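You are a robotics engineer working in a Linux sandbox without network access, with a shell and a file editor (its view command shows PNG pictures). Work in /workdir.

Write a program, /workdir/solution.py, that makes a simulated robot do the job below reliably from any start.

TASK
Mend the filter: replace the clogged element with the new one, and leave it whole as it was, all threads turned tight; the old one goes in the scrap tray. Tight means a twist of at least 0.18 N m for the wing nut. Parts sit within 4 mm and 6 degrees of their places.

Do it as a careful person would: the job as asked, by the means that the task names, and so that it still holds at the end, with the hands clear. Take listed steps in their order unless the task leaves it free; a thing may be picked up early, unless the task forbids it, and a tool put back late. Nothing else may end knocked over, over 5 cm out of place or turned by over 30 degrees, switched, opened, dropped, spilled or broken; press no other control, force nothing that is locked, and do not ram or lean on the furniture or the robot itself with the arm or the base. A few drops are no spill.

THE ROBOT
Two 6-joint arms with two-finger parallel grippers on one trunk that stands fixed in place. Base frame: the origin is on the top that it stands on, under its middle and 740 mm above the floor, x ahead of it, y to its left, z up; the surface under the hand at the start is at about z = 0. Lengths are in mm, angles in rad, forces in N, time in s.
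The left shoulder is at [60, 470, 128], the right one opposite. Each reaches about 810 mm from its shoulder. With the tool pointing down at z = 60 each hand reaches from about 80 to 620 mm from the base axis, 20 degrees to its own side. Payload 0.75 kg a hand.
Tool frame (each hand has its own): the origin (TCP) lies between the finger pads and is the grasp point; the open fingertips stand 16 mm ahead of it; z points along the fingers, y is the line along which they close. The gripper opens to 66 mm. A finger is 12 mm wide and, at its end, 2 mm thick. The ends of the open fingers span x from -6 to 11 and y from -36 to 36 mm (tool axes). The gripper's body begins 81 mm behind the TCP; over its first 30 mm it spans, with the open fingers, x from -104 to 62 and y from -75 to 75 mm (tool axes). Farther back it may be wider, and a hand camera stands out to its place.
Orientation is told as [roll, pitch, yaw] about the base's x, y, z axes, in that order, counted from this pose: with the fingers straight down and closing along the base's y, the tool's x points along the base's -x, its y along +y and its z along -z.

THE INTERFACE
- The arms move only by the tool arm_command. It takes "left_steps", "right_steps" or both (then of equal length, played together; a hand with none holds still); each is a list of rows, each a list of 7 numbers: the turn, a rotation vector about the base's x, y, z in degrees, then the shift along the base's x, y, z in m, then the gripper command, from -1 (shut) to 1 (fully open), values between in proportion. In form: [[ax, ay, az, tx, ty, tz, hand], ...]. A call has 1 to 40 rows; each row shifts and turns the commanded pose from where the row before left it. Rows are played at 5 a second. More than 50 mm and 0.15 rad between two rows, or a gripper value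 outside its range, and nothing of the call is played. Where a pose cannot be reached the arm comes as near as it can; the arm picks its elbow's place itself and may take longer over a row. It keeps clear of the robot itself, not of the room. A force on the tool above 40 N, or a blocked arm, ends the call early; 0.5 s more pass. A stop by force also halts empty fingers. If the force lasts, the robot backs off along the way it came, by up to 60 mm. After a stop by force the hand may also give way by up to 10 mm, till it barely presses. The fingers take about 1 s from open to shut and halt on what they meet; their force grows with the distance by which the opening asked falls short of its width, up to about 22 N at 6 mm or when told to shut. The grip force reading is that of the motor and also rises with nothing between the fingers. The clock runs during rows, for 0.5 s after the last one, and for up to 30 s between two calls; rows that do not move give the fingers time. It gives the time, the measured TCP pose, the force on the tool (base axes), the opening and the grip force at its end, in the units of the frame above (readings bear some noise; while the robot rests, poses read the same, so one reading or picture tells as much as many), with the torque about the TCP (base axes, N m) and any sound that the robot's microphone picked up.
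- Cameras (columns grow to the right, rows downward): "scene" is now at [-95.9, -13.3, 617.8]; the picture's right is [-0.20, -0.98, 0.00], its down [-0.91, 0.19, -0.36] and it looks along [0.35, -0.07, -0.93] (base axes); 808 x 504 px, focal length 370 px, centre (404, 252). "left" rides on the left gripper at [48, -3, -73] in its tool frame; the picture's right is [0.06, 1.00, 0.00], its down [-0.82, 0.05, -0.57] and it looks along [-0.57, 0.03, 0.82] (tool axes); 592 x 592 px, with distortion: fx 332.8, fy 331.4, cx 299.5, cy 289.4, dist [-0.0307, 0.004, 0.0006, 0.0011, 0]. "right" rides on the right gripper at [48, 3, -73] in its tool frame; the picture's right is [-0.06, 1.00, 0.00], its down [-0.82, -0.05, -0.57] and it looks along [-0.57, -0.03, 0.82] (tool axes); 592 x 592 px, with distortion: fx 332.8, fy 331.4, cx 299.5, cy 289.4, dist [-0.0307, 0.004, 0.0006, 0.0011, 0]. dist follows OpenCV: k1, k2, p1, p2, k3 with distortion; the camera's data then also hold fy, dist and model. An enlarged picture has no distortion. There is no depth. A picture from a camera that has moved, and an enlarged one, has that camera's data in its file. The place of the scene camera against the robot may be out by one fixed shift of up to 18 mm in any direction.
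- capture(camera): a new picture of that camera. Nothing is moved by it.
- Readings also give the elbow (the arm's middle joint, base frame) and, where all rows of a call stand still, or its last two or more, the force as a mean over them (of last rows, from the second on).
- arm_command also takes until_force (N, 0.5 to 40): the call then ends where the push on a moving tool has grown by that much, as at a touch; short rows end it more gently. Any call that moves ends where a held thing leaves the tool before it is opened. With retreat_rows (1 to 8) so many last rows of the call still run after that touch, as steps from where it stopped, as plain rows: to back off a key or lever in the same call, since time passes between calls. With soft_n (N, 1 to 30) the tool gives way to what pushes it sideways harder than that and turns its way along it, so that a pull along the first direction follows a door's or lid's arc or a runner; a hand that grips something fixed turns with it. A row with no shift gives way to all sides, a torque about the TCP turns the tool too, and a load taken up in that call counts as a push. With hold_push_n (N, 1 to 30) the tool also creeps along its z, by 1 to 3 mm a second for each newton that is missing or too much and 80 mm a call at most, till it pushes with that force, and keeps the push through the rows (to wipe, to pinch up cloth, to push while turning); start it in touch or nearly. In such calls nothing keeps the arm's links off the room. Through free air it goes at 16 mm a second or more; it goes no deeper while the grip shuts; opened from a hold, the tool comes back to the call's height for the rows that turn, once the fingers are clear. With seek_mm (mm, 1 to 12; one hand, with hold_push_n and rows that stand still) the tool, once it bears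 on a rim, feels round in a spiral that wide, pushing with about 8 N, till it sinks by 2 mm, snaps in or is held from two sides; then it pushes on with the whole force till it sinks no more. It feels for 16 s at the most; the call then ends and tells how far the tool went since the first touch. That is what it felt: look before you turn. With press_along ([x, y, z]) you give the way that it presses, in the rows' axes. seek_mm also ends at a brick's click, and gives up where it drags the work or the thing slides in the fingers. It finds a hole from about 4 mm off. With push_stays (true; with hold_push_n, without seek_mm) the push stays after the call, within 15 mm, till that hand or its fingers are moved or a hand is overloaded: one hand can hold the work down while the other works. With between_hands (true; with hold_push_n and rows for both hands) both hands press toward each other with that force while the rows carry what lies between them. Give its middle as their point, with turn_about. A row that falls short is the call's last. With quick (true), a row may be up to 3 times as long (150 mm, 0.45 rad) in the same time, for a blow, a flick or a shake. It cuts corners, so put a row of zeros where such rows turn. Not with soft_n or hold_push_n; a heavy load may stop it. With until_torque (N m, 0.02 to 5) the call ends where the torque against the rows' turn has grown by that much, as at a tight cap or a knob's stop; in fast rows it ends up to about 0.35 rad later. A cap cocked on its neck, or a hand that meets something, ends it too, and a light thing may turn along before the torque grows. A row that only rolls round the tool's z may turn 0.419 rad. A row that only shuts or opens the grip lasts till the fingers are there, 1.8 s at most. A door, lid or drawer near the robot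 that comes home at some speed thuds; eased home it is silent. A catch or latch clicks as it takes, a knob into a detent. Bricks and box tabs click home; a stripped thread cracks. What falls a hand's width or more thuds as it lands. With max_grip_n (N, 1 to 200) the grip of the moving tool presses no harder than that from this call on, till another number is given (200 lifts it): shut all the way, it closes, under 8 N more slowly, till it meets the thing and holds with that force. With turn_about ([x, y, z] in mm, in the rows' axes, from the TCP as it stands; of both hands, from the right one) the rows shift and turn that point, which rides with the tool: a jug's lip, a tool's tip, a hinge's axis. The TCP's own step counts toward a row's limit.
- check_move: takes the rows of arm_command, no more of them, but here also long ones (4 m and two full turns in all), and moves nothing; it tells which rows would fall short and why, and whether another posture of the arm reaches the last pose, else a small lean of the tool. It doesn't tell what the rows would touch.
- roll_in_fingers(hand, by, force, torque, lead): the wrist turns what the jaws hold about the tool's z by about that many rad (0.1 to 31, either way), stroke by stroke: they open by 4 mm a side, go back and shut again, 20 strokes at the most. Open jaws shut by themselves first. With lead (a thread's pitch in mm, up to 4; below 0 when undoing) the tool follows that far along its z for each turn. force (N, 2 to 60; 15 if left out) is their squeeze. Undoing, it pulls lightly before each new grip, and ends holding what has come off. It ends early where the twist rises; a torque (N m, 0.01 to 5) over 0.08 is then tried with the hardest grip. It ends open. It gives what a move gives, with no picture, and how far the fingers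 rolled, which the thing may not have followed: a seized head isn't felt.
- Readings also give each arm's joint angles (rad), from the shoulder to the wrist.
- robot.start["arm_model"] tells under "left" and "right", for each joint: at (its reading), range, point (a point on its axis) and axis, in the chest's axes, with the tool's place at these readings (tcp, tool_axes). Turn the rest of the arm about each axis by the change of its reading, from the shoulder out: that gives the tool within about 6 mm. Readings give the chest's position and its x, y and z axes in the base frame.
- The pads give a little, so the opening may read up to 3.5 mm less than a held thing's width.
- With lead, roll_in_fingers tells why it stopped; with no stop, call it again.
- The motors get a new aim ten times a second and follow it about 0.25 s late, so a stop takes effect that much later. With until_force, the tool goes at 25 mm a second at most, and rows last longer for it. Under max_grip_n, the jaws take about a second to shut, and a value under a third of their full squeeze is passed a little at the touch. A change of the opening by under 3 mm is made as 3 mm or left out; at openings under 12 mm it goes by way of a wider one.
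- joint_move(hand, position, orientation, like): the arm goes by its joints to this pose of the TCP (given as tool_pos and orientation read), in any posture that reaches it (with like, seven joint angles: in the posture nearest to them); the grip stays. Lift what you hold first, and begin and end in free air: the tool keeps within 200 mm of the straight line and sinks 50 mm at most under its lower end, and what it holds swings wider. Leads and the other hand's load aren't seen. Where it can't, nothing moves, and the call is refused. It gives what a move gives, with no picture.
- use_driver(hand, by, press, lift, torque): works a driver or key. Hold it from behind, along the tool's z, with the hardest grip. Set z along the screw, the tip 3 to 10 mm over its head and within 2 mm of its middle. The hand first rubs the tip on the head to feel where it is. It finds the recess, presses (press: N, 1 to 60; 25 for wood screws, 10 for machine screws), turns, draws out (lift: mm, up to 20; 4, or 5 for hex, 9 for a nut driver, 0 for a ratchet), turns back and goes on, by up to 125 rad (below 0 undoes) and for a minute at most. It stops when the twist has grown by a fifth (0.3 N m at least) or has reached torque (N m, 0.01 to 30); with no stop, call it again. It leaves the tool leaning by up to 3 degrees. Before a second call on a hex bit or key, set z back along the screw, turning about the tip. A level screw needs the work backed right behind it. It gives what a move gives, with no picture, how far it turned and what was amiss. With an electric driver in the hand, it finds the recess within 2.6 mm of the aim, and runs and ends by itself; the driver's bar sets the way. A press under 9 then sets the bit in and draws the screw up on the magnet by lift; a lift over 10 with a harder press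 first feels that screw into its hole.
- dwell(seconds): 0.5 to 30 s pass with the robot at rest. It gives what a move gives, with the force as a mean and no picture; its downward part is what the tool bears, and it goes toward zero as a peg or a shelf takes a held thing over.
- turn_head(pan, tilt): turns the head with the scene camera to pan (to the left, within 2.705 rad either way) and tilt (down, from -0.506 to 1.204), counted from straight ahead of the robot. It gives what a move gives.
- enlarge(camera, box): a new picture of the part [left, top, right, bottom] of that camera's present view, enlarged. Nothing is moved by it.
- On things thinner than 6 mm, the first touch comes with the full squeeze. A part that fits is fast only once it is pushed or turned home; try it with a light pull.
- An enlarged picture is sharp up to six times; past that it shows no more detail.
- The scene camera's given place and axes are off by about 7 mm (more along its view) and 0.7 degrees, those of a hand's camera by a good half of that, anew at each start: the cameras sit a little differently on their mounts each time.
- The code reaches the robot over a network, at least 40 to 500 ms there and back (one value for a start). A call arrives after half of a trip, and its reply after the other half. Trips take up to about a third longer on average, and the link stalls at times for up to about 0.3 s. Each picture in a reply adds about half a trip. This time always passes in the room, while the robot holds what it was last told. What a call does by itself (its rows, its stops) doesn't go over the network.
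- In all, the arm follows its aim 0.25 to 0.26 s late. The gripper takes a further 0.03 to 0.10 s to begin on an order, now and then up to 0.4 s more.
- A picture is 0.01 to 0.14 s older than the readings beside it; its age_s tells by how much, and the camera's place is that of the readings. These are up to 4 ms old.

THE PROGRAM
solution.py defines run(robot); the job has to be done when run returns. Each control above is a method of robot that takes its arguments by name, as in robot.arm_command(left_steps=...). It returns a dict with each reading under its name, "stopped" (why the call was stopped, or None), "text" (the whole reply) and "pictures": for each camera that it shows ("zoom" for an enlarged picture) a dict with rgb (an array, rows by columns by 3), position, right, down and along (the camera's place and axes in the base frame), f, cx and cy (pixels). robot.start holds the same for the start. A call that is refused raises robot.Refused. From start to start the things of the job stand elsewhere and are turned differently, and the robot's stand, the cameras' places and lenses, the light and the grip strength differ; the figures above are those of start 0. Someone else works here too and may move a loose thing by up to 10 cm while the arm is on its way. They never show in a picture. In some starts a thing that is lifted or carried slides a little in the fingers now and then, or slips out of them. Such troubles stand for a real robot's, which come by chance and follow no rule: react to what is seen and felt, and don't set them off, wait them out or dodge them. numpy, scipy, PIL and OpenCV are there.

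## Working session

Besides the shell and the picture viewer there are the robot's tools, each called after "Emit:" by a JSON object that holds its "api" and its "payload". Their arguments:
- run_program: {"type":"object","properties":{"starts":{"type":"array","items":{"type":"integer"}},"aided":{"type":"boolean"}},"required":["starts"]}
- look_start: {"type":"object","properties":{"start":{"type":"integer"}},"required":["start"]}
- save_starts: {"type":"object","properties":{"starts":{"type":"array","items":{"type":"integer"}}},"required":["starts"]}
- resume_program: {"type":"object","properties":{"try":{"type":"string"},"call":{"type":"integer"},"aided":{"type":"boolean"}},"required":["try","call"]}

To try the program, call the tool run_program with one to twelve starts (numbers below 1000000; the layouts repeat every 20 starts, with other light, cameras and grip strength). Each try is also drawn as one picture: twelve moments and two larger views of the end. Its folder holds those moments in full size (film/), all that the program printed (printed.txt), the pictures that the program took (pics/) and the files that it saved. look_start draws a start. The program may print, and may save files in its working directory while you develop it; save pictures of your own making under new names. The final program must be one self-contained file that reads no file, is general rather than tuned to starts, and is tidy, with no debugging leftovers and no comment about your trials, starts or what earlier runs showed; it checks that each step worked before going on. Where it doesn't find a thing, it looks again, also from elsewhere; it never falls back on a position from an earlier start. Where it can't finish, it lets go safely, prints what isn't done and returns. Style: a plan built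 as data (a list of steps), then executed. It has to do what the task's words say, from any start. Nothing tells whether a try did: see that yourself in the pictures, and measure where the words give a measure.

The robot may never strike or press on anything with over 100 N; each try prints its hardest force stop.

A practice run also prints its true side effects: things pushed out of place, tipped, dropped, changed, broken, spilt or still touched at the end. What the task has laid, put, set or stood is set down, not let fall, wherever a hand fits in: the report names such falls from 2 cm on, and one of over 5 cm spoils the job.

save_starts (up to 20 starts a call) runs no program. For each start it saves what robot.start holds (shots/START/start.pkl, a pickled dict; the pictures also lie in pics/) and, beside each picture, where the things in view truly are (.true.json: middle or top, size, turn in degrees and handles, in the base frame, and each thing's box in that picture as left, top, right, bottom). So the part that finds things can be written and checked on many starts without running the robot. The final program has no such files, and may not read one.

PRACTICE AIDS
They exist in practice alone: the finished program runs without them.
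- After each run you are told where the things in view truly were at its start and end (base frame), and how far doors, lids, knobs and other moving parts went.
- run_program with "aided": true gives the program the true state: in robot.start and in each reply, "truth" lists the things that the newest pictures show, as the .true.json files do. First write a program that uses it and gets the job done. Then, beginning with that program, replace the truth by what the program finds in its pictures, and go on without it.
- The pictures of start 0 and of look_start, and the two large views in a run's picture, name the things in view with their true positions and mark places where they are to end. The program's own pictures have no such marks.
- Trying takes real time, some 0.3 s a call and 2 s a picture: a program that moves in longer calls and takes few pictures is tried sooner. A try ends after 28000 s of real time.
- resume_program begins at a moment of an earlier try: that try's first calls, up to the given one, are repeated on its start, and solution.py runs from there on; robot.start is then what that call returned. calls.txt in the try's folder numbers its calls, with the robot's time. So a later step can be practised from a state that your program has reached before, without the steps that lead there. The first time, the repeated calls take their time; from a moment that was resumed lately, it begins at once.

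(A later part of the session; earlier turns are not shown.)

```bash
cd /workdir && cat src/30_vision.py
```

```text
# ---------------------------------------------------------------- pictures

TABLE_GREEN = np.array([80.0, 117.0, 91.0])
PLAIN_COLOURS = ("cream", "steel", "brown")
FAIR_SHARE, GOOD_SHARE, SURE_SHARE = 0.45, 0.55, 0.72


def ramp(value, low, high):
    return np.clip((value - low) / (high - low), 0, 1)


def shade(rgb, colour):
    """How much white-balanced pixels look like a colour, from 0 to 1."""
    r, g, b = np.moveaxis(rgb + 5.0, -1, 0)
    top = np.maximum(np.maximum(r, g), b)
    greyness = np.minimum(np.minimum(r, g), b) / top
    if colour == "green":
        return ramp(g / r, 1.12, 1.32) * ramp(g / b, 1.0, 1.14) * ramp(g, 18, 34)
    if colour == "blue":
        return ramp(b / r, 1.2, 1.55) * ramp(b / g, 0.95, 1.15) * ramp(b, 20, 40)
    if colour in ("yellow", "cream"):
        return ramp(g / b, 1.4, 1.8) * ramp(r / g, 0.85, 1.0) * ramp(r / g, 2.1, 1.7) * ramp(r, 25, 50)
    if colour == "brass":
        return ramp(g / b, 1.2, 1.55) * ramp(r / g, 0.76, 0.9) * ramp(r / g, 2.1, 1.7) * ramp(r, 8, 16)
    if colour == "bore":
        return ramp(top, 110, 55)
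    if colour == "brown":
        return ramp(r / g, 1.02, 1.12) * ramp(r / g, 1.8, 1.5) * ramp(g / b, 2.1, 1.7) * ramp(r, 14, 26) * ramp(r, 150, 110)
    if colour == "grime":
        return ramp(r / g, 0.97, 1.1) * ramp(r - 1.25 * g, 42, 14) * ramp(g / b, 3.0, 2.3) * ramp(top, 150, 110)
    if colour == "red":
        return ramp(r / g, 1.7, 2.3) * ramp(g / b, 1.7, 1.3) * ramp(r, 30, 60)
    if colour == "light":
        return ramp(greyness, 0.7, 0.84) * ramp(top, 65, 115)
    if colour == "paper":
        return ramp(greyness, 0.68, 0.8) * ramp(top, 128, 162)
    if colour == "steel":
        return ramp(greyness, 0.72, 0.85) * ramp(top, 45, 75)
    if colour == "coil":
        return ramp(greyness, 0.72, 0.85)
    if colour == "dark":
        return ramp(top, 120, 85) * (1 - shade(rgb, "green")) * (1 - shade(rgb, "blue")) * (1 - shade(rgb, "yellow"))
    if colour == "black":
        return ramp(top, 55, 32)
    if colour == "paint":
        return np.maximum(ramp(b / r, 1.1, 1.45) * ramp(b / g, 0.95, 1.12) * ramp(b, 14, 28), 0.3 * shade(rgb, "light"))
    raise ValueError(colour)


def white_balance(rgb, last_gains):
    """Gains that give the table its usual green; the last ones if too little of it shows."""
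    pixels = cv2.blur(rgb, (5, 5))[::4, ::4].reshape(-1, 3).astype(float)
    r, g, b = pixels.T
    table = pixels[(g > 1.18 * r) & (g > 1.03 * b) & (g > 45)]
    if len(table) < 0.04 * len(pixels):
        return np.array(last_gains)
    lit = table[table[:, 1] >= np.percentile(table[:, 1], 30)]
    return TABLE_GREEN / np.median(lit, axis=0)


class View:
    """A picture with its camera."""

    def __init__(self, picture, gains=(1.0, 1.0, 1.0)):
        rgb = np.asarray(picture["rgb"])
        self.f = picture["f"]
        self.centre = np.array([picture["cx"], picture["cy"]]) - 0.5
        if picture.get("dist") is not None:
            lens = np.array([[self.f, 0, self.centre[0]], [0, picture["fy"], self.centre[1]], [0, 0, 1]])
            ideal = lens.copy()
            ideal[1, 1] = self.f
            rgb = cv2.undistort(rgb, lens, np.array(picture["dist"], float), None, ideal)
        self.gains = white_balance(rgb, gains)
        self.rgb = (cv2.GaussianBlur(rgb.astype(np.float32), (0, 0), 0.7) * self.gains).astype(np.float32)
        self.size = np.array(rgb.shape[1::-1])
        axes = np.array([picture["right"], picture["down"], picture["along"]]).T
        self.camera = Pose(Rotation.from_matrix(axes).as_matrix(), picture["position"])

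    def taken_from(self, camera):
        view = copy.copy(self)
        view.camera = camera
        return view

    def project(self, points):
        local = self.camera.inv(points)
        return self.centre + self.f * local[..., :2] / np.maximum(local[..., 2:], 5.0)

    def rays(self, pixels):
        flat = (np.asarray(pixels, float) - self.centre) / self.f
        return np.concatenate([flat, np.ones_like(flat[..., :1])], axis=-1) @ self.camera.R.T

    def at_height(self, pixels, z):
        rays = self.rays(pixels)
        return self.camera.p + rays * (z - self.camera.p[2]) / rays[..., 2:]

    def shows(self, pixels, margin=0):
        return np.all((pixels >= margin) & (pixels <= self.size - 1 - margin), axis=-1)

    def sample(self, pixels):
        pixels = pixels.astype(np.float32)
        return cv2.remap(self.rgb, pixels[..., 0], pixels[..., 1], cv2.INTER_LINEAR, borderMode=cv2.BORDER_REPLICATE)


# ---------------------------------------------------------------- fitting shapes to pictures

def paint(view, bodies):
    """Draws bodies, given as (solids, pose), far to near. Returns the picture of solid numbers and the outlines."""
    drawn = []
    for number, (solids, pose) in enumerate(bodies):
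        for solid in solids:
            world = pose(solid.points)
            a, b, c = world[:3]
            if view.camera.inv(world)[:, 2].min() < 8 or solid.facing * np.cross(b - a, c - b) @ (view.camera.p - a) < 0:
                continue
            pixels = view.project(world)
            hull = cv2.convexHull(pixels.astype(np.float32), returnPoints=False)[:, 0]
            drawn.append((number, solid, hull, pixels[hull]))
    labels = np.full(view.size[::-1], -1, np.int32)
    for label, (_, _, _, outline) in enumerate(drawn):
        cv2.fillConvexPoly(labels, np.round(np.clip(outline, -8000, 8000) * 8).astype(np.int32), label, shift=3)
    return labels, drawn


def outline_points(view, bodies, own, spacing=3.0):
    """Points on the visible colour borders of body number own: places on it, outward normals, colours."""
    labels, drawn = paint(view, bodies)
    colours = np.array([solid.colour for _, solid, _, _ in drawn] + [""])
    found = []
    for label, (number, solid, hull, outline) in enumerate(drawn):
        if number != own or not solid.weight:
            continue
        sides = np.roll(outline, -1, axis=0) - outline
        lengths = np.linalg.norm(sides, axis=1) + 1e-9
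        ends = np.cumsum(lengths)
        marks = np.arange(spacing / 2, ends[-1], max(spacing, ends[-1] / 250))
        side = np.searchsorted(ends, marks)
        share = (1 - (ends[side] - marks) / lengths[side])[:, None]
        places = solid.points[hull[side]] * (1 - share) + solid.points[np.roll(hull, -1)[side]] * share
        normals = sides[side, ::-1] * [1, -1] / lengths[side, None]
        pixels = view.project(bodies[own][1](places))
        keep = view.shows(pixels, 6)
        places, normals, pixels = places[keep], normals[keep], pixels[keep]
        inner, outer = (labels[tuple(np.round(pixels + k * normals).astype(int).T[::-1])] for k in (-1.5, 3.5))
        keep = (inner == label) & (outer < label) & (colours[outer] != solid.colour)
        if keep.any():
            found.append((solid, places[keep], normals[keep]))
    return found


def find_borders(view, pixels, normals, colour, reach):
    """Along each normal, the offset in pixels at which the colour ends, and how clearly it does."""
    steps = np.arange(-reach - 4, reach + 5)
    profile = view.sample(pixels[:, None] + steps[:, None] * normals[:, None])
    member = shade(profile, colour)
    middle = np.arange(4, len(steps) - 4)
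    drop = sum(member[:, middle - k] - member[:, middle + k] for k in (1, 2, 3)) / 3
    change = np.linalg.norm(profile[:, middle - 1] - profile[:, middle + 1], axis=2)
    if reach <= 6 and colour in PLAIN_COLOURS:
        contrast = change / (np.linalg.norm(profile[:, middle - 1], axis=2) + 30)
        drop = np.maximum(drop, 0.6 * member[:, middle - 2] * ramp(contrast, 0.03, 0.2))
    change /= change.max(axis=1, keepdims=True) + 1e-6
    best = np.argmax(drop * (0.7 + 0.3 * change) - 0.25 * (steps[middle] / reach) ** 2, axis=1)
    rows = np.arange(len(pixels))
    window = profile[rows[:, None], best[:, None] + np.arange(1, 8)]
    contrast = window[:, 0] - window[:, -1]
    inside = np.einsum("nkc,nc->nk", window - window[:, -1:], contrast) / (np.sum(contrast ** 2, 1)[:, None] + 1e-6)
    return steps[middle][best] + np.clip(inside.sum(axis=1) - 3.5, -2, 2), drop[rows, best]


def fit(view, bodies, own, slack, pivot=(0, 0, 0), reaches=(18, 13, 9, 6, 4, 3, 3)):
    """Moves body number own onto its borders in the picture.

    slack: how far it may be off, as (shift x, y, z in mm, turn x, y, z in degrees) about the pivot on it.
    Returns its pose and the share of its outline that the picture bears out.
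    """
    bodies = list(bodies)
    solids, first = bodies[own]
    pose, share = first, 0.0
    stiffness = 1 / (np.array(slack, float) * np.repeat([1, np.pi / 180], 3)) ** 2
    for reach in reaches:
        bodies[own] = (solids, pose)
        groups = outline_points(view, bodies, own)
        if sum(len(places) for _, places, _ in groups) < 12:
            return pose, 0.0
        columns = []
        for solid, places, normals in groups:
            pixels = view.project(pose(places))
            offset, clear = find_borders(view, pixels, normals, solid.colour, reach)
            columns.append((places, normals, pixels + offset[:, None] * normals,
                            ramp(clear, 0.2, 0.5), np.full(len(places), solid.weight)))
        places, normals, targets, clear, weight = map(np.concatenate, zip(*columns))
        for _ in range(4):
            world, centre = pose(places), pose(pivot)
            local = view.camera.inv(world)
            miss = np.sum((targets - view.project(world)) * normals, axis=1)
            pull = np.column_stack([normals, -np.sum(normals * local[:, :2], axis=1) / local[:, 2]])
            pull = (pull * view.f / local[:, 2:]) @ view.camera.R.T
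            jacobian = np.hstack([pull, np.cross(world - centre, pull)])
            trust = 0.3 * weight * clear / (1 + (miss / (reach / 4)) ** 2) / max(1.0, reach / 4) ** 2
            moved = np.r_[centre - first(pivot), rotvec(pose.R @ first.R.T)]
            step = np.linalg.solve((jacobian.T * trust) @ jacobian + np.diag(stiffness),
                                   (jacobian.T * trust) @ miss - stiffness * moved)
            pose = pose.turned(rot(step[3:]), centre).shifted(step[:3])
        share = np.sum(weight * clear * (np.abs(miss) < 1.5)) / np.sum(weight)
    return pose, share


def sweep(view, bodies, own, radius):
    """Slides a body's outline over the picture. Returns the best shift in pixels and its score from 0 to 1."""
    groups = outline_points(view, bodies, own, spacing=6.0)
    if not groups:
        return np.zeros(2), 0.0
    scale, span = 2, int(radius / 2) + 1
    small = cv2.GaussianBlur(cv2.resize(view.rgb, None, fx=1 / scale, fy=1 / scale, interpolation=cv2.INTER_AREA), (0, 0), 0.6)
    border, maps = span + 3, {}
    score, total = np.zeros((2 * span + 1, 2 * span + 1), np.float32), 0.0
    for solid, places, normals in groups:
        if solid.colour not in maps:
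            maps[solid.colour] = np.pad(cv2.GaussianBlur(shade(small, solid.colour), (0, 0), 1.0), border)
        pixels = view.project(bodies[own][1](places)) / scale
        for sign in (1, -1):
            for u, v in np.round(pixels - sign * 2 * normals).astype(int) + border:
                score += sign * solid.weight * maps[solid.colour][v - span:v + span + 1, u - span:u + span + 1]
        total += solid.weight * len(places)
    v, u = np.unravel_index(np.argmax(score), score.shape)
    return scale * np.array([u - span, v - span], float), score[v, u] / total


def best_of(finds, enough=np.inf):
    """Of (pose, share) pairs, the first with share enough, else the best."""
    best = (None, 0.0)
    for found in finds:
        if found[1] >= best[1]:
            best = found
        if best[1] > enough:
            break
    return best


def locate(view, bodies, own, starts, doubt, slack, pivot):
    """Looks for body number own within doubt mm of each start pose. Returns the best pose and its share."""
    bodies, found = list(bodies), []
    solids = bodies[own][0]
    for start in starts:
        bodies[own] = (solids, start)
        radius = doubt * view.f / max(view.camera.inv(start(pivot))[2], 40)
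        shift, score = sweep(view, bodies, own, min(radius, 200))
        centre = view.project(start(pivot))
        turned = start.turned(swing(view.rays(centre), view.rays(centre + shift)), view.camera.p)
        found.append((score, Pose(start.R, turned(pivot) - start.R @ pivot)))
    fits = []
    for _, pose in sorted(found, key=lambda entry: -entry[0])[:3]:
        bodies[own] = (solids, pose)
        fits.append(fit(view, bodies, own, slack, pivot))
    return best_of(fits)


def coils_shown(view, pose):
    """How clearly the side of a spring at a pose is striped by its coils, from 0 to 1."""
    x, y, _ = pose.inv(view.camera.p)
    angles, heights = np.meshgrid(np.arctan2(y, x) + np.linspace(-0.4, 0.4, 9), np.linspace(2, 14, 48))
    side = np.dstack([12 * np.cos(angles), 12 * np.sin(angles), heights])
    light = np.log(view.sample(view.project(pose(side))).sum(axis=2).mean(axis=1) + 30)
    return ramp(np.median(np.abs(light - gaussian_filter1d(light, 5))), 0.1, 0.22)


def covered(view, bodies, margin):
    """Where the picture shows one of the bodies, or is within a margin of pixels of it."""
    return cv2.dilate((paint(view, bodies)[0] >= 0).astype(np.uint8), np.ones((2 * margin + 1,) * 2)) > 0


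def patches(view, colour, left_out):
    """The middle and the area of each patch of a colour."""
    mask = ((shade(view.rgb, colour) > 0.5) & ~left_out).astype(np.uint8)
    mask = cv2.morphologyEx(mask, cv2.MORPH_CLOSE, np.ones((3, 3)))
    outlines = cv2.findContours(mask, cv2.RETR_EXTERNAL, cv2.CHAIN_APPROX_SIMPLE)[0]
    moments = [cv2.moments(cv2.convexHull(outline)) for outline in outlines]
    return [(np.array([m["m10"], m["m01"]]) / m["m00"], m["m00"]) for m in moments if m["m00"] > 20]


def picture_area(view, points):
    return cv2.contourArea(cv2.convexHull(view.project(points).astype(np.float32)))


def open_share(view, bodies, own):
    """How much of body number own the picture shows."""
    labels, drawn = paint(view, bodies)
    solids, pose = bodies[own]
    shown = np.isin(labels, [label for label, entry in enumerate(drawn) if entry[0] == own])
    return shown.sum() / picture_area(view, pose(all_points(solids)))


def likely_places(view, shape, colour, known):
    """Places on the table where a patch of the colour that is no known body has about the size of the shape."""
    points, found = all_points(shape), []
    green = cv2.erode((shade(view.rgb, "green") > 0.5).astype(np.uint8), np.ones((7, 7)))
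    if not green.any():
        return []
    table, middle = cv2.convexHull(cv2.findNonZero(green)), (points.min(axis=0) + points.max(axis=0)) / 2
    for pixel, area in patches(view, colour, covered(view, known, 3)):
        place = view.at_height(pixel, middle[2]) - middle
        if view.rays(pixel)[2] < -0.2 and cv2.pointPolygonTest(table, view.project(place).tolist(), False) > 0:
            ratio = area / picture_area(view, points + place)
            if 0.15 < ratio < 2.2:
                found.append((abs(np.log(ratio / 0.85)), place))
    return [place for _, place in sorted(found, key=lambda entry: entry[0])]


def box_around(view, points, margin, least):
    """A box of the picture's own proportions that holds the points and a margin in pixels."""
    pixels = np.clip(view.project(points), 0, view.size)
    low, high = pixels.min(axis=0) - margin, pixels.max(axis=0) + margin
    size = view.size * np.clip(((high - low) / view.size).max(), least, 0.98)
    corner = np.clip((low + high - size) / 2, 0, view.size - size)
    return [int(x) for x in np.r_[corner, corner + size]]
```

```bash
cd /workdir && cat src/40_arm.py src/50_hand.py; cat tools/tr.sh; ls runs | tail -14
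```

```text
# ---------------------------------------------------------------- arms

JOINTS = [0, 1, 3, 4, 5, 6]
DEAD_BAND = np.array([5.3, 13.0, 8.0, 1.0, 1.0, 6.0]) / 1000
SAG = np.array([0.0, -17.0, -10.0, 0.0, -1.0, 0.0]) / 1000
FULL_OPENING = 66.0
ROLL_LIMIT = 2.95
LEAST_BEND = 0.42


class Trouble(Exception):
    """Something did not work, and may be tried again."""


class Link:
    """The robot, with the newest of all its readings."""

    def __init__(self, robot):
        self.robot, self.state = robot, dict(robot.start)

    def call(self, control, **arguments):
        try:
            reply = getattr(self.robot, control)(**arguments)
        except self.robot.Refused as refusal:
            raise Trouble(f"{control} was refused: {refusal}") from refusal
        self.state.update(reply)
        return reply

    def picture(self, camera, box=None):
        if box is None:
            return self.call("capture", camera=camera)["pictures"][camera]
        return self.call("enlarge", camera=camera, box=box)["pictures"]["zoom"]


class Arm:
    """One arm. Its joints sag and trail their command by a dead band, which every move makes up for."""

    def __init__(self, link, side):
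        self.link, self.side = link, side
        model, chest = link.state["arm_model"][side], np.array(link.state["chest position"])
        self.zero = np.array(model["at"])[JOINTS]
        self.limits = np.array(model["range"])[JOINTS]
        self.limits[2, 0] = 0.15
        self.pivots = np.array(model["point"])[JOINTS] + chest
        self.axes = np.array([unit(axis) for axis in np.array(model["axis"])[JOINTS]])
        self.tool_zero = Pose(rot(rotvec(np.array(model["tool_axes"]).T)), np.array(model["tcp"]) + chest)
        self.shoulder = self.pivots[1]
        self.inwards = -np.sign(self.shoulder[1])
        self.roll_sign = np.sign(self.axes[5] @ -self.tool_zero.z)
        self.sag = SAG.copy()
        self.command, self.command_known = self.joints + self.sag, False
        self.grip = 1.0

    def reading(self, name):
        return np.array(self.link.state[f"{self.side}_{name}"], float)

    @property
    def read_pose(self):
        turn = Rotation.from_euler("xyz", self.reading("orientation")).as_matrix()
        return Pose(turn @ FINGERS_DOWN, self.reading("tool_pos"))

    @property
    def opening(self):
        return float(self.reading("opening"))

    @property
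    def twist(self):
        """The torque against a clockwise turn, with the wrist's own friction in it."""
        return float(self.reading("moment")[2])

    @property
    def pull(self):
        """The force with which the tool is held down, with the joints' friction in it."""
        return -float(self.reading("contact_force")[2])

    @property
    def joints(self):
        return self.inverse(self.read_pose, self.reading("joint angles")[JOINTS])[0]

    def bearing(self, place):
        return np.arctan2(place[1] - self.shoulder[1], place[0] - self.shoulder[0])

    def reach_to(self, place):
        return apart(place, self.shoulder)

    def forward(self, joints):
        """The tool's pose and its Jacobian."""
        chain, axes, pivots = Pose(), [], []
        for axis, pivot, turn in zip(self.axes, self.pivots, rot(self.axes * (joints - self.zero)[:, None])):
            axes.append(chain.R @ axis)
            pivots.append(chain(pivot))
            chain = chain @ Pose(turn, pivot - turn @ pivot)
        tool = chain @ self.tool_zero
        return tool, np.vstack([np.cross(axes, tool.p - np.array(pivots)).T, np.array(axes).T])

    def inverse(self, pose, joints):
        """Joint angles near the given ones for a pose, and whether they reach it; the place goes before the turn."""
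        joints, scale = np.array(joints, float), np.repeat([1.0, 60.0], 3)
        low, high = self.limits.T
        for _ in range(25):
            tool, jacobian = self.forward(joints)
            miss = np.r_[pose.p - tool.p, rotvec(pose.R @ tool.R.T)] * scale
            if np.abs(miss).max() < 0.01:
                return joints, True
            jacobian, damping = jacobian * scale[:, None], (4 + 30 * np.linalg.norm(miss)) * np.eye(6)
            for _ in range(2):
                step = np.linalg.solve(jacobian.T @ jacobian + damping, jacobian.T @ miss)
                jacobian = jacobian * ~((joints <= low) & (step < 0) | (joints >= high) & (step > 0))
            joints = np.clip(joints + step / max(1, np.abs(step).max() / 0.4), low, high)
        return joints, False

    def joints_for(self, pose, joints):
        """Joint angles near the given ones that bring the TCP to a pose's place, turned as nearly as can be."""
        joints = self.inverse(pose, joints)[0]
        if np.linalg.norm(self.forward(joints)[0].p - pose.p) > 8:
            raise Trouble("the arm does not reach so far")
        return joints

    def posture(self, pose):
        """Joint angles with the elbow up for a pose, and whether they reach it with elbow and wrist bent."""
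        seed = np.array([self.bearing(pose.p) * np.sign(self.axes[0][2]), 0.2, 1.2, 0.0, 1.7, 0.0])
        tool = self.forward(seed)[0]
        twist = Pose(tool.R.T @ swing(pose.z, tool.z) @ pose.R).yaw
        seed[5] = np.clip(-twist * self.roll_sign, -ROLL_LIMIT, ROLL_LIMIT)
        joints, reached = self.inverse(pose, seed)
        room = np.minimum(joints - self.limits[:, 0], self.limits[:, 1] - joints).min()
        return joints, reached and room > 0.06 and min(joints[2], joints[4]) > LEAST_BEND

    def send(self, commands, still=1, **options):
        """Plays one row for each joint command, and tells whether the call was stopped."""
        commands = [self.command] + list(commands)
        commands += commands[-1:] * still
        aims = [self.forward(command)[0] for command in commands]
        rows = [[float(x) for x in (*np.degrees(rotvec(b.R @ a.R.T)), *((b.p - a.p) / 1000), self.grip)]
                for a, b in zip(aims, aims[1:])]
        for first in range(0, len(rows), 40):
            reply = self.link.call("arm_command", **{self.side + "_steps": rows[first:first + 40]}, **options)
            self.command = commands[:first + 41][-1]
            if reply["stopped"] or "out of reach" in reply["text"] or "hold_push_n" in options:
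                self.command, self.command_known = self.joints + self.sag / 2, False
                if "on the row's line" in (reply["stopped"] or ""):
                    here = self.forward(self.command)[0].p
                    self.command = commands[np.argmin([np.linalg.norm(aim.p - here) for aim in aims])]
                return True
        return False

    def follow(self, path, free=True, **options):
        """Takes the joints along a path; in free air it learns how far they sag."""
        last, command, commands = self.joints, self.command, []
        way, run = np.zeros(6), np.zeros(6)
        for joints in path:
            step = np.where(np.abs(joints - last) > 0.0008, joints - last, 0.0)
            run = np.where(step * way < 0, 0.0, run) + np.abs(step)
            way = np.where(step != 0, np.sign(step), way)
            command = np.where(step != 0, joints + self.sag + DEAD_BAND * way, command)
            last = last + step
            commands.append(command)
        stopped = self.send(self.in_short_rows(commands), **options)
        if free and not stopped:
            shortfall = np.clip(last - self.joints, -0.01, 0.01)
            self.sag = np.clip(self.sag + 0.5 * shortfall * (run > 0.002), SAG - 0.025, SAG + 0.025)
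        return stopped

    def in_short_rows(self, commands):
        rows, last = [], self.command
        for command in commands:
            a, b = self.forward(last)[0], self.forward(command)[0]
            count = int(max(np.linalg.norm(b.p - a.p) / 45, np.linalg.norm(rotvec(b.R @ a.R.T)) / 0.14)) + 1
            rows += [last + (command - last) * (k + 1) / count for k in range(count)]
            last = command
        return rows

    def through(self, postures, step=30.0, **options):
        """Moves the TCP along straight lines from posture to posture."""
        path, start = [], self.joints
        for end in postures:
            a, b = self.forward(start)[0], self.forward(end)[0]
            turn = max(np.linalg.norm(rotvec(b.R @ a.R.T)), abs(end[5] - start[5]) / 2)
            count = int(np.ceil(max(np.linalg.norm(b.p - a.p) / step, turn / 0.12, 1)))
            for share in np.arange(1, count + 1) / count:
                blend = start + share * (end - start)
                path.append(self.joints_for(Pose(self.forward(blend)[0].R, a.p + share * (b.p - a.p)), blend))
            start = end
        return self.follow(path, **options)

    def jump(self, joints):
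        """Goes by the joints to a posture in free air, after which the command is known exactly."""
        aim = self.forward(joints + self.sag)[0]
        angles = Rotation.from_matrix(aim.R @ FINGERS_DOWN).as_euler("xyz")
        reply = self.link.call("joint_move", hand=self.side, position=aim.p.tolist(), orientation=angles.tolist(),
                               like=np.insert(joints, 2, 0.0).tolist())
        self.command_known = not reply["stopped"]
        self.command = (joints if self.command_known else self.joints) + self.sag

    def make_command_known(self):
        if not self.command_known:
            self.jump(self.joints)

    def relax(self):
        """Leaves each joint where it is, with its command in the middle of its dead band."""
        self.send([self.joints + self.sag], still=0)

    def roll(self, by, rate=0.4, **options):
        """Turns the last joint alone; by > 0 is counter-clockwise seen from above."""
        by, start, goal = by * self.roll_sign, self.command, self.command.copy()
        goal[5] = np.clip(self.joints[5] + by + DEAD_BAND[5] * np.sign(by), -ROLL_LIMIT - 0.05, ROLL_LIMIT + 0.05)
        count = int(abs(goal[5] - start[5]) / rate) + 1
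        return self.send([start + (goal - start) * (k + 1) / count for k in range(count)], **options)

    def turn_on(self, by):
        """Takes the last joint's command a little farther, whatever holds the joint back."""
        return self.send([self.command + np.eye(6)[5] * by * self.roll_sign], still=3)

    def set_opening(self, opening, **options):
        self.grip = 2 * min(opening, FULL_OPENING) / FULL_OPENING - 1
        self.send([], still=2, **options)


@lru_cache
def hand_points(opening):
    """Points on the gripper, what is mounted on it and the wrist, in the tool's frame."""
    fingers = [block(np.linspace(*xs, 3), (-opening / 2 - y, opening / 2 + y), [z]) for xs, y, z in (
        ((-6, 11), 3, 16), ((-16, 13), 13, -5), ((-26, 15), 23, -25), ((-35, 25), 33, -55))]
    rail = block((-35, 0, 30), np.linspace(-75, 75, 10), (-81, -111))
    bracket = [block([x], (-23, 0, 23), [z]) for x, z in ((-52, -90), (-70, -81), (-88, -93), (-106, -105), (-100, -135))]
    camera = block((44, 62), (-12, 12), (-66, -90))
    return np.vstack(fingers + bracket + [rail, camera, lathe((40, -150), (55, -200), (55, -240), sides=10)])


FINGERTIPS = hand_points(FULL_OPENING)[:6]
TIP_ROOM = 3.0
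HEIGHT_DOUBT = 5.0
MOST_PIXELS_A_MM = 5.0


def tool_pose(place, yaw, lean=0.0):
    """Fingers down with the camera looking towards yaw; a lean swings the fingertips that way too."""
    return Pose(rot(UP * yaw) @ rot([0, -np.radians(lean), 0]) @ FINGERS_DOWN, place)


class Hand(Arm):
    """An arm with its camera, and what the pictures have told about the errors of its readings."""

    def __init__(self, link, side):
        super().__init__(link, side)
        self.wide = View(link.state["pictures"][side])
        self.lens, self.lens_share = self.read_pose.inv @ self.wide.camera, 0.0
        self.gains = self.wide.gains
        self.skew, self.offset, self.trim = np.eye(3), np.zeros(3), 0.0
        self.held, self.gripped, self.in_hand, self.lean, self.grip_width = None, None, None, 0, 0.0
        self.knows_filter = self.resting = False

    # -------- where it is

    def skew_at(self, place):
        heading = rot(UP * self.bearing(place))
        return heading @ self.skew @ heading.T

    @property
    def pose(self):
        read = self.read_pose
        return Pose(self.skew_at(read.p) @ read.R, read.p + self.offset)

    def as_read(self, pose):
        return Pose(self.skew_at(pose.p - self.offset).T @ pose.R, pose.p - self.offset)

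    def correct(self, move):
        """Takes note that the tool truly is at move @ pose."""
        true, read = move @ self.pose, self.read_pose
        heading = rot(UP * self.bearing(read.p))
        self.skew, self.offset, self.trim = heading.T @ true.R @ read.R.T @ heading, true.p - read.p, 0.0

    def trim_height(self, by):
        """Takes note that the tool is higher than thought, as far as that can be. Returns what is left over."""
        taken = np.clip(self.trim + by, -HEIGHT_DOUBT, HEIGHT_DOUBT) - self.trim
        self.offset, self.trim = self.offset + UP * taken, self.trim + taken
        return by - taken

    # -------- what it holds

    @property
    def load(self):
        """The pose of the held part."""
        return self.pose @ self.in_hand

    def outline(self, pose, loaded=True, opening=FULL_OPENING):
        """Points on the hand, on the forearm and on what is held, with the tool at a pose."""
        wrist = pose([0, 0, -200])
        forearm = wrist - UP * 45 + np.outer((50, 100), unit((self.shoulder - wrist) * LEVEL))
        load = [pose(self.in_hand(self.held.envelope))] if self.held and loaded else []
        return np.vstack([pose(hand_points(opening)), forearm] + load)

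    def hold(self, part, gripped_at, lean):
        """Takes note of a part, which fingers shut across its axis set square, and of the lean to put it down with."""
        grip = gripped_at.inv @ part.pose
        if abs(grip.z[1]) < 0.5:
            grip = Pose(swing(grip.z, grip.z * [1, 0, 1]) @ grip.R, grip.p * [1, part.capsized, 1])
        self.gripped = self.in_hand = grip
        self.held, self.lean, self.grip_width = part, lean, self.opening
        part.place, part.retakes, part.misses = "hand", 0, []

    def see_load(self, view):
        """Sees how far the held part has slid between the pads, and whether it has clearly tipped."""
        view, middle = view.taken_from(self.lens), self.held.middle
        bodies = [(self.held.shape, self.in_hand), (finger_shape(self.opening), Pose())]
        slid, share = locate(view, bodies, 0, [self.in_hand], 8, [3, 1, 3, 0.5, 0.5, 3], middle)
        if share < 0.85:
            starts = [self.gripped.turned(rot([0, tip, 0]), np.zeros(3)) for tip in (0, -0.2, 0.2)]
            tipped, tipped_share = locate(view, bodies, 0, starts, 8, [3, 1, 3, 1, 3, 3], middle)
            change = np.linalg.norm(tipped(self.held.envelope) - slid(self.held.envelope), axis=1).max()
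            if tipped_share > share + 0.12 and change > 6:
                slid, share = tipped, tipped_share
        if share > GOOD_SHARE:
            self.in_hand = slid.shifted([self.held.nearer, 0, 0])

    def holding_at(self, place):
        """The pose of the tool that has the held part upright with its foot at a place."""
        load = self.load
        return self.pose.turned(swing(load.z, UP), load.p).shifted(place - load.p)

    def laying(self, place, yaw):
        """The pose of the tool that has the held part on a place, or as near as the fingertips allow."""
        pose = tool_pose(np.zeros(3), yaw, self.lean)
        pose = pose.shifted(place - self.held.underside(pose @ self.in_hand))
        return pose.shifted(UP * max(0.0, place[2] + TIP_ROOM - pose(FINGERTIPS)[:, 2].min()))

    # -------- short moves

    def go(self, goal, **options):
        """Moves straight to a pose nearby."""
        return self.through([self.joints_for(self.as_read(goal), self.joints)], **options)

    def settle(self, goal, across=0.8, along=2.0, tries=4, **options):
        """Moves to a pose nearby until it is there within so many mm across and along the vertical."""
        sag = self.sag
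        for attempt in range(tries):
            miss = self.pose.p - goal.p
            turn = np.linalg.norm(rotvec(self.pose.R @ goal.R.T))
            if np.hypot(*miss[:2]) < across and abs(miss[2]) < along and turn < 0.025:
                break
            if self.go(goal, **options) or attempt > 0 and np.linalg.norm(self.pose.p - goal.p) > 10:
                self.sag = sag
                raise Trouble("the hand met something on its way")

    def touch_down(self, goal):
        """Goes down to a pose, but not beyond a touch; tells whether it touched something."""
        for _ in range(6):
            before = self.pose.p[2]
            if not self.go(goal, step=2.5, free=False, until_force=6):
                return self.pose.p[2] > goal.p[2] + 4
            if before - self.pose.p[2] < 0.8:
                return True
        return True

    def ease_to(self, goal, stride=6.0):
        """Goes up or down to a pose in short strides while the soft arm follows; tells whether it did to the end."""
        rise = goal.p[2] - self.pose.p[2]
        for left in np.linspace(rise, 0, int(abs(rise) / stride) + 2)[1:]:
            aim, before = goal.shifted(-UP * left), self.pose.p[2]
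            stopped = self.go(aim, step=stride / 2, free=False)
            lag, gain = (aim.p[2] - self.pose.p[2]) * np.sign(rise), (self.pose.p[2] - before) * np.sign(rise)
            if stopped or lag > max(stride - 1, 2 * gain):
                return False
        return True

    # -------- its camera

    def view(self, box=None):
        view = View(self.link.picture(self.side, box), self.gains)
        view.camera, self.gains = self.pose @ self.lens, view.gains
        return view

    def look(self, points, margin, most_pixels_a_mm=MOST_PIXELS_A_MM):
        """An enlarged picture of some points and so many mm around them."""
        wide = self.wide.taken_from(self.pose @ self.lens)
        scale = wide.f / max(wide.camera.inv(points)[:, 2].mean(), 60)
        return self.view(box_around(wide, points, margin * scale + 12, max(0.42, scale / most_pixels_a_mm)))

    @property
    def bodies(self):
        """What rides in front of the camera: the held part, then the fingers."""
        load = [(self.held.shape, self.load)] if self.held else []
        return load + [(finger_shape(self.opening), self.pose)]

    def find_lens(self):
        """Finds where the camera sits from how it sees the open fingers, until it has had a clear view of them."""
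        if self.lens_share > 0.8:
            return
        view = self.look(self.pose(block((-20, 12), (-42, 42), (16, -5))), 6, np.inf)
        fingers, share = locate(view, self.bodies, 0, [self.pose], 12, [5, 5, 5, 0.4, 0.4, 0.4], np.array([0, 0, 16.0]))
        if share > max(self.lens_share, 0.4):
            self.lens, self.lens_share = fingers.inv @ view.camera, share
#!/bin/sh
# tr.sh run from to [grep -v pattern]
awk -v a=$2 -v b=$3 '{ if (match($0,/\[[0-9]+\]/)) n=substr($0,RSTART+1,RLENGTH-2)+0; if (n>=a && n<=b) print }' /workdir/runs/$1/trace.txt | grep -v "${4:-zzzz}" | sed -e 's/ sag \[.*//' -e 's/ (0\.[0-9]s)//' -e 's/  */ /g' -e "s/the force on the tool changed by as much as was asked; the commanded pose now lies on the row's line, as far along as the tool got/UF/" -e 's/stopped in //' | cut -c1-${W:-210}
030_start117
030_start119
031_start101
031_start102
031_start106
031_start110
031_start113
031_start116
031_start118
031_start95
031_start96
031_start97
031_start98
031_start99
```

```bash
cd /workdir && cat runs/031_start116/printed.txt | head -80; ls runs/031_start116; W=200 sh tools/tr.sh 031_start116 440 560
```

```text
[163] ! DROP wing nut from [244.8 -61.3 178.2]
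[165]   the wing nut has slipped out of the fingers
[189] ! DROP cover from [ 407.7 -193.7  186. ]
[191]   the cover has slipped out of the fingers
[485]   the fingers did not shut on the wing nut
[515]   the fingers did not shut on the wing nut
[545]   the fingers did not shut on the wing nut
[575]   the fingers did not shut on the wing nut
[605]   the fingers did not shut on the wing nut
[635]   the fingers did not shut on the wing nut
[665]   the fingers did not shut on the wing nut
[695]   the fingers did not shut on the wing nut
[725]   the fingers did not shut on the wing nut
[736]   the fingers do not get down beside the wing nut
[759]   the fingers did not shut on the wing nut
[789]   the fingers did not shut on the wing nut
[820]   the fingers did not shut on the wing nut
[831]   the fingers do not get down beside the wing nut
[831] Not done: tighten the wing nut; take the hands clear
[832] END calls 832 sim 1206.1 real 1082 cpu 52
calls.txt
dbg
film
film.png
fits.pkl
log.pkl
pics
printed.txt
snaps.pkl
solution.py
trace.txt
 [440] 652s settle miss [ 0.3 0.5 -0.8] r at [335.5 -61.2 167.6] yaw 65 J6 -0.16 o 66.1 F [6.3 9.4 2.4] M [-0.02, 0.02, -0.06] off [-13.9 -13.9 -0.2]
 [442] 655s opening r at [335.2 -62. 168.3] yaw 65 J6 -0.16 o 16.7 F [-1.7 -1.7 0.6] M [0.02, 0.0, -0.04] off [-13.9 -13.9 -0.2]
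 [444] 661s roll -3.1 False r at [335. -62.3 168.2] yaw -115 J6 2.96 o 16.7 F [-2.2 -3.2 0. ] M [0.01, 0.14, 0.12] off [-13.9 -13.9 -0.2]
 [445] 663s opening r at [334.9 -62.4 169. ] yaw -115 J6 2.97 o 66.1 F [-2.6 -5.3 -3.4] M [0.06, -0.03, 0.08] off [-13.9 -13.9 -0.2]
 [446] 666s roll 3.1 False r at [335.5 -60.2 170.4] yaw 65 J6 -0.18 o 66.1 F [2.3 2.8 1.2] M [-0.06, 0.06, -0.06] off [-13.9 -13.9 -0.2]
 [447] 666s pin share 0.85 moved [0. 0.1 0.2] at [335.3 -61.6 0.2] tilt [-0. 0.] yaw -0 
 [447] 666s sight wing nut share 0.69 moved [-0.5 0.1 -0.6] at [334.8 -61.4 149.3] tilt [-0.5 -0.9] yaw 155 TRUE[447] [350.0, -50.0] z[150.0, 173.0] yaw-115.0 tilt0
 [448] 667s settle miss [ 0.4 0.8 -1.4] r at [335.6 -60.9 166.4] yaw 65 J6 -0.16 o 66.1 F [6.3 9.9 2.6] M [-0.02, 0.08, 0.02] off [-13.9 -14.1 -0.4]
 [450] 670s opening r at [336. -60.8 166.5] yaw 65 J6 -0.16 o 16.9 F [1.5 2.6 0.2] M [0.01, 0.13, 0.01] off [-13.9 -14.1 -0.4]
 [452] 677s roll -3.1 False r at [334.5 -63.9 166.2] yaw -115 J6 2.97 o 16.9 F [ -6.5 -10.4 -3.4] M [0.06, 0.15, 0.1] off [-13.9 -14.1 -0.4]
 [453] 678s opening r at [337.8 -60.8 169.5] yaw -115 J6 2.98 o 66.1 F [1.6 2.7 0.2] M [-0.05, 0.01, 0.04] off [-13.9 -14.1 -0.4]
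 [454] 681s roll 3.1 False r at [335.9 -60.4 167.9] yaw 65 J6 -0.17 o 66.1 F [-0.1 0.2 0.6] M [-0.03, -0.01, -0.06] off [-13.9 -14.1 -0.4]
 [455] 681s pin share 0.86 moved [-0.4 -0.2 -0.1] at [334.8 -61.9 -0.1] tilt [ 0. -0.] yaw -0 
 [455] 681s sight wing nut share 0.71 moved [-0.4 0.2 -0.9] at [334.9 -61.4 148.4] tilt [-0.6 -0.9] yaw 155 TRUE[455] [350.0, -50.0] z[149.0, 173.0] yaw64.0 tilt0 (1.1s)
 [456] 683s settle miss [-0.6 0.5 1. ] r at [334.6 -61.2 168. ] yaw 65 J6 -0.17 o 66.1 F [4.2 5. 0.4] M [0.02, -0.04, 0.07] off [-13.5 -13.8 -0.3]
 [458] 686s opening r at [335.7 -61.8 168.1] yaw 65 J6 -0.17 o 16.7 F [-0.7 -0.7 0.4] M [0.06, -0.11, -0.01] off [-13.5 -13.8 -0.3]
 [460] 692s roll -3.1 False r at [335.1 -62.5 168.1] yaw -115 J6 2.97 o 16.7 F [-4.5 -8.1 -0.1] M [0.17, 0.02, 0.09] off [-13.5 -13.8 -0.3]
 [461] 694s opening r at [336.4 -60.6 171. ] yaw -115 J6 2.97 o 66.1 F [0.9 3.3 1.6] M [-0.06, 0.01, -0.01] off [-13.5 -13.8 -0.3]
 [462] 696s roll 3.1 False r at [334.7 -61.4 168.3] yaw 66 J6 -0.18 o 66.1 F [-3. -3.4 -2.8] M [0.07, -0.08, -0.1] off [-13.5 -13.8 -0.3]
 [463] 696s pin share 0.85 moved [ 0.2 -0.1 0. ] at [335.4 -61.7 0. ] tilt [ 0. -0.] yaw -0 
 [463] 696s sight wing nut share 0.68 moved [-0.3 0.2 -0.7] at [335. -61.3 147.8] tilt [-0.5 -0.9] yaw 155 TRUE[463] [350.0, -50.0] z[148.0, 172.0] yaw-115.0 tilt0
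 [464] 698s settle miss [-0.1 1. -0.2] r at [335.1 -60.7 166. ] yaw 65 J6 -0.16 o 66.1 F [5.9 9.6 2.1] M [-0.03, 0.07, 0.09] off [-13.7 -13.7 -0.4]
 [466] 701s opening r at [335.8 -61.2 168.6] yaw 65 J6 -0.16 o 16.9 F [-3.6 -4. -0.4] M [-0.01, -0.04, 0.0] off [-13.7 -13.7 -0.4]
 [468] 708s roll -3.1 False r at [334.9 -62.8 168.2] yaw -115 J6 2.97 o 16.7 F [-5.4 -9. -4.7] M [0.04, 0.11, 0.08] off [-13.7 -13.7 -0.4]
 [469] 709s opening r at [336.9 -62. 169.9] yaw -115 J6 2.98 o 66.1 F [-2.6 -5.3 -2.6] M [0.08, 0.04, 0.04] off [-13.7 -13.7 -0.4]
 [470] 712s roll 3.1 False r at [335.3 -61.2 170.7] yaw 65 J6 -0.18 o 66.1 F [-4.7 -5.8 -2.6] M [0.1, 0.01, -0.04] off [-13.7 -13.7 -0.4]
 [471] 712s pin share 0.87 moved [-0.2 0.2 -0.3] at [334.9 -61.5 -0.3] tilt [ 0.1 -0.1] yaw -0 
 [471] 712s sight wing nut share 0.67 moved [-0.4 0.1 -0.3] at [334.9 -61.4 147.4] tilt [-0.4 -1. ] yaw 155 TRUE[471] [350.0, -50.0] z[148.0, 171.0] yaw64.0 tilt0
 [472] 714s settle miss [-0.2 0.5 0.6] r at [335. -61.2 166.5] yaw 65 J6 -0.17 o 66.1 F [ 6.5 10.8 1.9] M [-0.1, 0.01, 0.05] off [-13.6 -13.8 -0.1]
 [474] 717s opening r at [335.9 -61.2 169.7] yaw 65 J6 -0.17 o 16.9 F [-3.4 -4.7 -0.3] M [0.06, -0.06, -0.07] off [-13.6 -13.8 -0.1]
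 [476] 724s roll -3.1 False r at [335. -62.9 169.5] yaw -115 J6 2.96 o 16.7 F [-6.1 -9.6 -3.6] M [0.06, 0.09, 0.14] off [-13.6 -13.8 -0.1]
 [477] 725s opening r at [337.6 -60.4 170.5] yaw -115 J6 2.97 o 66.1 F [-2.7 -3.4 -3.1] M [0.08, 0.01, -0.03] off [-13.6 -13.8 -0.1]
 [478] 728s roll 3.1 False r at [336. -59.3 176.1] yaw 65 J6 -0.18 o 66.1 F [-3.6 -4.4 -1.2] M [-0.08, 0.04, -0.06] off [-13.6 -13.8 -0.1]
 [479] 728s pin share 0.86 moved [0.3 0. 0.3] at [335.6 -61.8 0.3] tilt [-0.1 0.1] yaw -0 
 [479] 728s sight wing nut share 0.66 moved [-0.5 -0. -0.2] at [334.7 -61.5 147.2] tilt [-0.3 -1. ] yaw 155 TRUE[479] [350.0, -50.0] z[147.0, 171.0] yaw-116.0 tilt0
 [483] 734s settle miss [2.1 2.5 4.8] r at [337.3 -59.3 170.5] yaw 64 J6 -0.16 o 66.1 F [ 1. -0.2 -1.5] M [0.06, -0.01, -0.04] off [-13.8 -14. -0.3]
 [485] 736s opening r at [338.4 -55.9 176.9] yaw 64 J6 -0.16 o 4.0 F [-3.1 -4.1 -0.3] M [0.02, 0.05, -0.03] off [-13.8 -14. -0.3]
 the fingers did not shut on the wing nut
 [486] 738s opening r at [338.7 -55.6 176.9] yaw 64 J6 -0.16 o 15.8 F [-1.5 -2.8 -1. ] M [-0.07, 0.02, -0.06] off [-13.8 -14. -0.3]
 [488] 741s opening r at [342.6 -50.6 217.6] yaw 64 J6 -0.16 o 65.9 F [-0.1 0.1 0.8] M [-0.07, 0.01, -0.07] off [-13.8 -14. -0.3]
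 route wing nut [335.2 -61.7 147.2] tilt 0 yaw 155 None ('right', 0, 65)
 [489] 745s cross miss [2.3 3.8 2.1] r at [337.5 -58. 215.1] yaw 64 J6 -0.17 o 65.9 F [3.2 7.1 1.4] M [0.03, 0.0, -0.05] off [-13.8 -14. -0.3]
 [490] 745s pin share 0.93 moved [ 0.1 -0. 0.7] at [335.2 -61.7 0.7] tilt [ 0.1 -0. ] yaw -0 
 [490] 745s sight wing nut share 0.72 moved [-0.6 -0. 0.6] at [334.7 -61.7 147.8] tilt [-0.5 -0.3] yaw 153 TRUE[490] [350.0, -50.0] z[147.0, 171.0] yaw-117.0 tilt0
 [494] 750s settle miss [3.1 3.3 3. ] r at [338.3 -58.4 200.3] yaw 63 J6 -0.14 o 65.9 F [4.6 5.1 1.4] M [-0.06, 0.04, 0.04] off [-14. -13.9 -1.1]
 [495] 750s pin share 0.90 moved [-0.4 -0. -0.4] at [334.7 -61.8 -0.4] tilt [0. 0.1] yaw -0 
 [495] 750s sight wing nut share 0.68 moved [-0.8 -0.4 1. ] at [334.3 -62.2 148.8] tilt [0.4 0.5] yaw 153 TRUE[495] [350.0, -50.0] z[147.0, 171.0] yaw-117.0 tilt0
 [499] 757s ease_to True miss [4. 4.9 3.5] r at [339.2 -56.8 170.8] yaw 63 J6 -0.13 o 65.9 F [ 6.5 10.2 2.1] M [-0.06, 0.07, 0.09] off [-13.7 -14. -0.7]
 [503] 762s settle miss [3.5 4.8 4. ] r at [338.7 -56.9 171.3] yaw 63 J6 -0.13 o 65.9 F [4.8 8.4 1.7] M [-0.06, 0.04, 0.07] off [-13.7 -14. -0.7]
 [504] 762s pin share 0.86 moved [ 0.2 0.1 -0.3] at [335.3 -61.6 -0.3] tilt [0.1 0. ] yaw -0 
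 [504] 762s sight wing nut share 0.68 moved [-0.7 -0.1 -1.6] at [334.6 -61.6 147.2] tilt [-0.3 -0.8] yaw 153 TRUE[504] [350.0, -50.0] z[147.0, 171.0] yaw-117.0 tilt0
 [508] 767s settle miss [1.7 3.8 6. ] r at [336.9 -57.9 171.7] yaw 63 J6 -0.14 o 65.9 F [ 1.8 1.3 -0.3] M [0.05, -0.02, -0.06] off [-14.1 -14.2 -0.4]
 [509] 767s pin share 0.86 moved [-0.1 -0.1 0. ] at [335.3 -61.7 0. ] tilt [-0.1 -0.1] yaw -0 
 [509] 767s sight wing nut share 0.66 moved [-0.6 0.1 -0.2] at [334.7 -61.4 147. ] tilt [-0.4 -1.1] yaw 153 TRUE[509] [350.0, -50.0] z[147.0, 171.0] yaw-117.0 tilt0
 [513] 773s settle miss [2.4 3.5 2.6] r at [337.6 -58.2 168.1] yaw 63 J6 -0.14 o 65.9 F [6.6 9.2 1.2] M [-0.02, 0.0, 0.07] off [-13.8 -14. -0.4]
 [515] 776s opening r at [338.3 -55.4 175.6] yaw 63 J6 -0.14 o 4.0 F [-6. -7.5 -0.2] M [0.02, -0.05, -0.08] off [-13.8 -14. -0.4]
 the fingers did not shut on the wing nut
 [516] 777s opening r at [338.8 -55.9 175.6] yaw 63 J6 -0.14 o 15.8 F [-5.7 -7.1 -2.7] M [0.07, 0.0, -0.02] off [-13.8 -14. -0.4]
 [518] 780s opening r at [340.3 -53.1 217.3] yaw 63 J6 -0.15 o 66.1 F [-6.7 -9.1 -4.1] M [0.02, -0.04, -0.04] off [-13.8 -14. -0.4]
 route wing nut [335.2 -61.7 147. ] tilt 0 yaw 153 None ('right', 0, 63)
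 [519] 784s cross miss [2.6 4.6 4.7] r at [337.8 -57.1 217.7] yaw 63 J6 -0.14 o 66.1 F [6.4 8.6 3.7] M [0.03, -0.01, -0.01] off [-13.8 -14. -0.4]
 [520] 784s pin share 0.93 moved [ 0.1 -0.1 0.7] at [335.3 -62. 0.7] tilt [0.1 0.1] yaw -0 
 [520] 784s sight wing nut share 0.70 moved [-0.6 -0. 1.1] at [334.6 -61.7 148.1] tilt [-0.3 -0.1] yaw 156 TRUE[520] [350.0, -50.0] z[147.0, 171.0] yaw-113.0 tilt0
 [524] 790s settle miss [2.5 4.7 3.3] r at [337.7 -57. 200.9] yaw 66 J6 -0.20 o 66.1 F [ 2.6 5.6 -0.7] M [0.02, -0.07, -0.06] off [-14.1 -14.1 -1.1]
 [525] 790s pin share 0.90 moved [ 0.2 0.2 -0.4] at [335.5 -61.3 -0.4] tilt [-0.1 -0.2] yaw -0 
 [525] 790s sight wing nut share 0.68 moved [-0.8 -0.2 0.3] at [334.3 -62. 148.4] tilt [0.3 0.2] yaw 156 TRUE[525] [350.0, -50.0] z[147.0, 171.0] yaw-113.0 tilt0
 [529] 797s ease_to True miss [3.1 4.9 3. ] r at [338.3 -56.8 169.9] yaw 66 J6 -0.19 o 66.1 F [6.7 9.4 2.4] M [0.01, -0.02, -0.05] off [-13.9 -13.9 -0.7]
 [533] 801s settle miss [2.1 2.8 3. ] r at [337.3 -58.9 169.9] yaw 66 J6 -0.19 o 66.1 F [ 0.3 0.4 -2.7] M [0.05, -0.08, -0.06] off [-13.9 -13.9 -0.7]
 [534] 801s pin share 0.85 moved [ 0.5 -0.2 -0.3] at [335.7 -61.9 -0.3] tilt [-0. 0.] yaw -0 
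 [534] 801s sight wing nut share 0.65 moved [-0.6 -0. -1.3] at [334.7 -61.5 147.2] tilt [-0.6 -0.9] yaw 156 TRUE[534] [350.0, -50.0] z[147.0, 171.0] yaw-113.0 tilt0
 [538] 806s settle miss [2.5 3.8 3.4] r at [337.7 -57.9 169. ] yaw 66 J6 -0.19 o 66.1 F [6.2 9.4 1.7] M [-0.04, 0.03, -0.03] off [-14.3 -13.8 -0.4]
 [539] 806s pin share 0.85 moved [-0.7 0.2 -0.1] at [334.3 -61.5 -0.1] tilt [0.1 0. ] yaw -0 
 [539] 806s sight wing nut share 0.66 moved [-0.6 0. -0.1] at [334.7 -61.5 147. ] tilt [-0.6 -1. ] yaw 157 TRUE[539] [350.0, -50.0] z[147.0, 171.0] yaw-113.0 tilt0
 [543] 812s settle miss [1.8 4. 6.6] r at [337. -57.7 172.2] yaw 66 J6 -0.19 o 66.1 F [ 0. 0.7 -1.6] M [0.06, 0.0, -0.07] off [-13.8 -14. -0.2]
 [545] 815s opening r at [339.1 -54. 177.8] yaw 66 J6 -0.19 o 4.1 F [-0.9 -2. 0. ] M [0.07, 0.04, -0.01] off [-13.8 -14. -0.2]
 the fingers did not shut on the wing nut
 [546] 816s opening r at [339.5 -53.5 177.8] yaw 66 J6 -0.19 o 16.0 F [1.3 0.4 1.1] M [-0.09, 0.07, -0.04] off [-13.8 -14. -0.2]
 [548] 820s opening r at [341.7 -50.1 220.3] yaw 67 J6 -0.20 o 66.1 F [-5.1 -7.4 -4. ] M [0.06, 0.02, 0.03] off [-13.8 -14. -0.2]
 route wing nut [335.2 -61.7 147. ] tilt 0 yaw 157 None ('right', 0, 67)
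 [549] 823s cross miss [ 2.4 3.3 10.6] r at [337.6 -58.4 223.6] yaw 66 J6 -0.20 o 66.1 F [1.7 2.7 0.8] M [0.06, -0.01, 0.06] off [-13.8 -14. -0.2]
 [550] 823s pin share 0.94 moved [ 0.3 -0.3 1.1] at [335.5 -62. 1.1] tilt [0. 0.] yaw -0 
 [550] 823s sight wing nut share 0.72 moved [-0.5 0.1 0.8] at [334.8 -61.6 147.8] tilt [-0.6 -0.1] yaw 155 TRUE[550] [350.0, -50.0] z[147.0, 171.0] yaw-114.0 tilt0
 [554] 829s settle miss [3.1 4.7 4.9] r at [338.3 -57. 202.2] yaw 65 J6 -0.18 o 66.1 F [5.5 7.2 1.1] M [0.03, 0.0, 0.06] off [-14.2 -13.7 -1.3]
 [555] 829s pin share 0.90 moved [-0.1 0. -0.8] at [335.1 -61.7 -0.8] tilt [-0.1 0. ] yaw -0 
 [555] 829s sight wing nut share 0.66 moved [-0.9 -0.3 1. ] at [334.2 -62.1 148.8] tilt [0.4 0.5] yaw 155 TRUE[555] [350.0, -50.0] z[147.0, 171.0] yaw-114.0 tilt0
 [559] 836s ease_to True miss [2.9 4.8 4.2] r at [338.1 -57. 171.5] yaw 65 J6 -0.17 o 66.1 F [4.1 5.7 0.9] M [0.06, -0.02, -0.01] off [-14. -13.8 -0.6]
```

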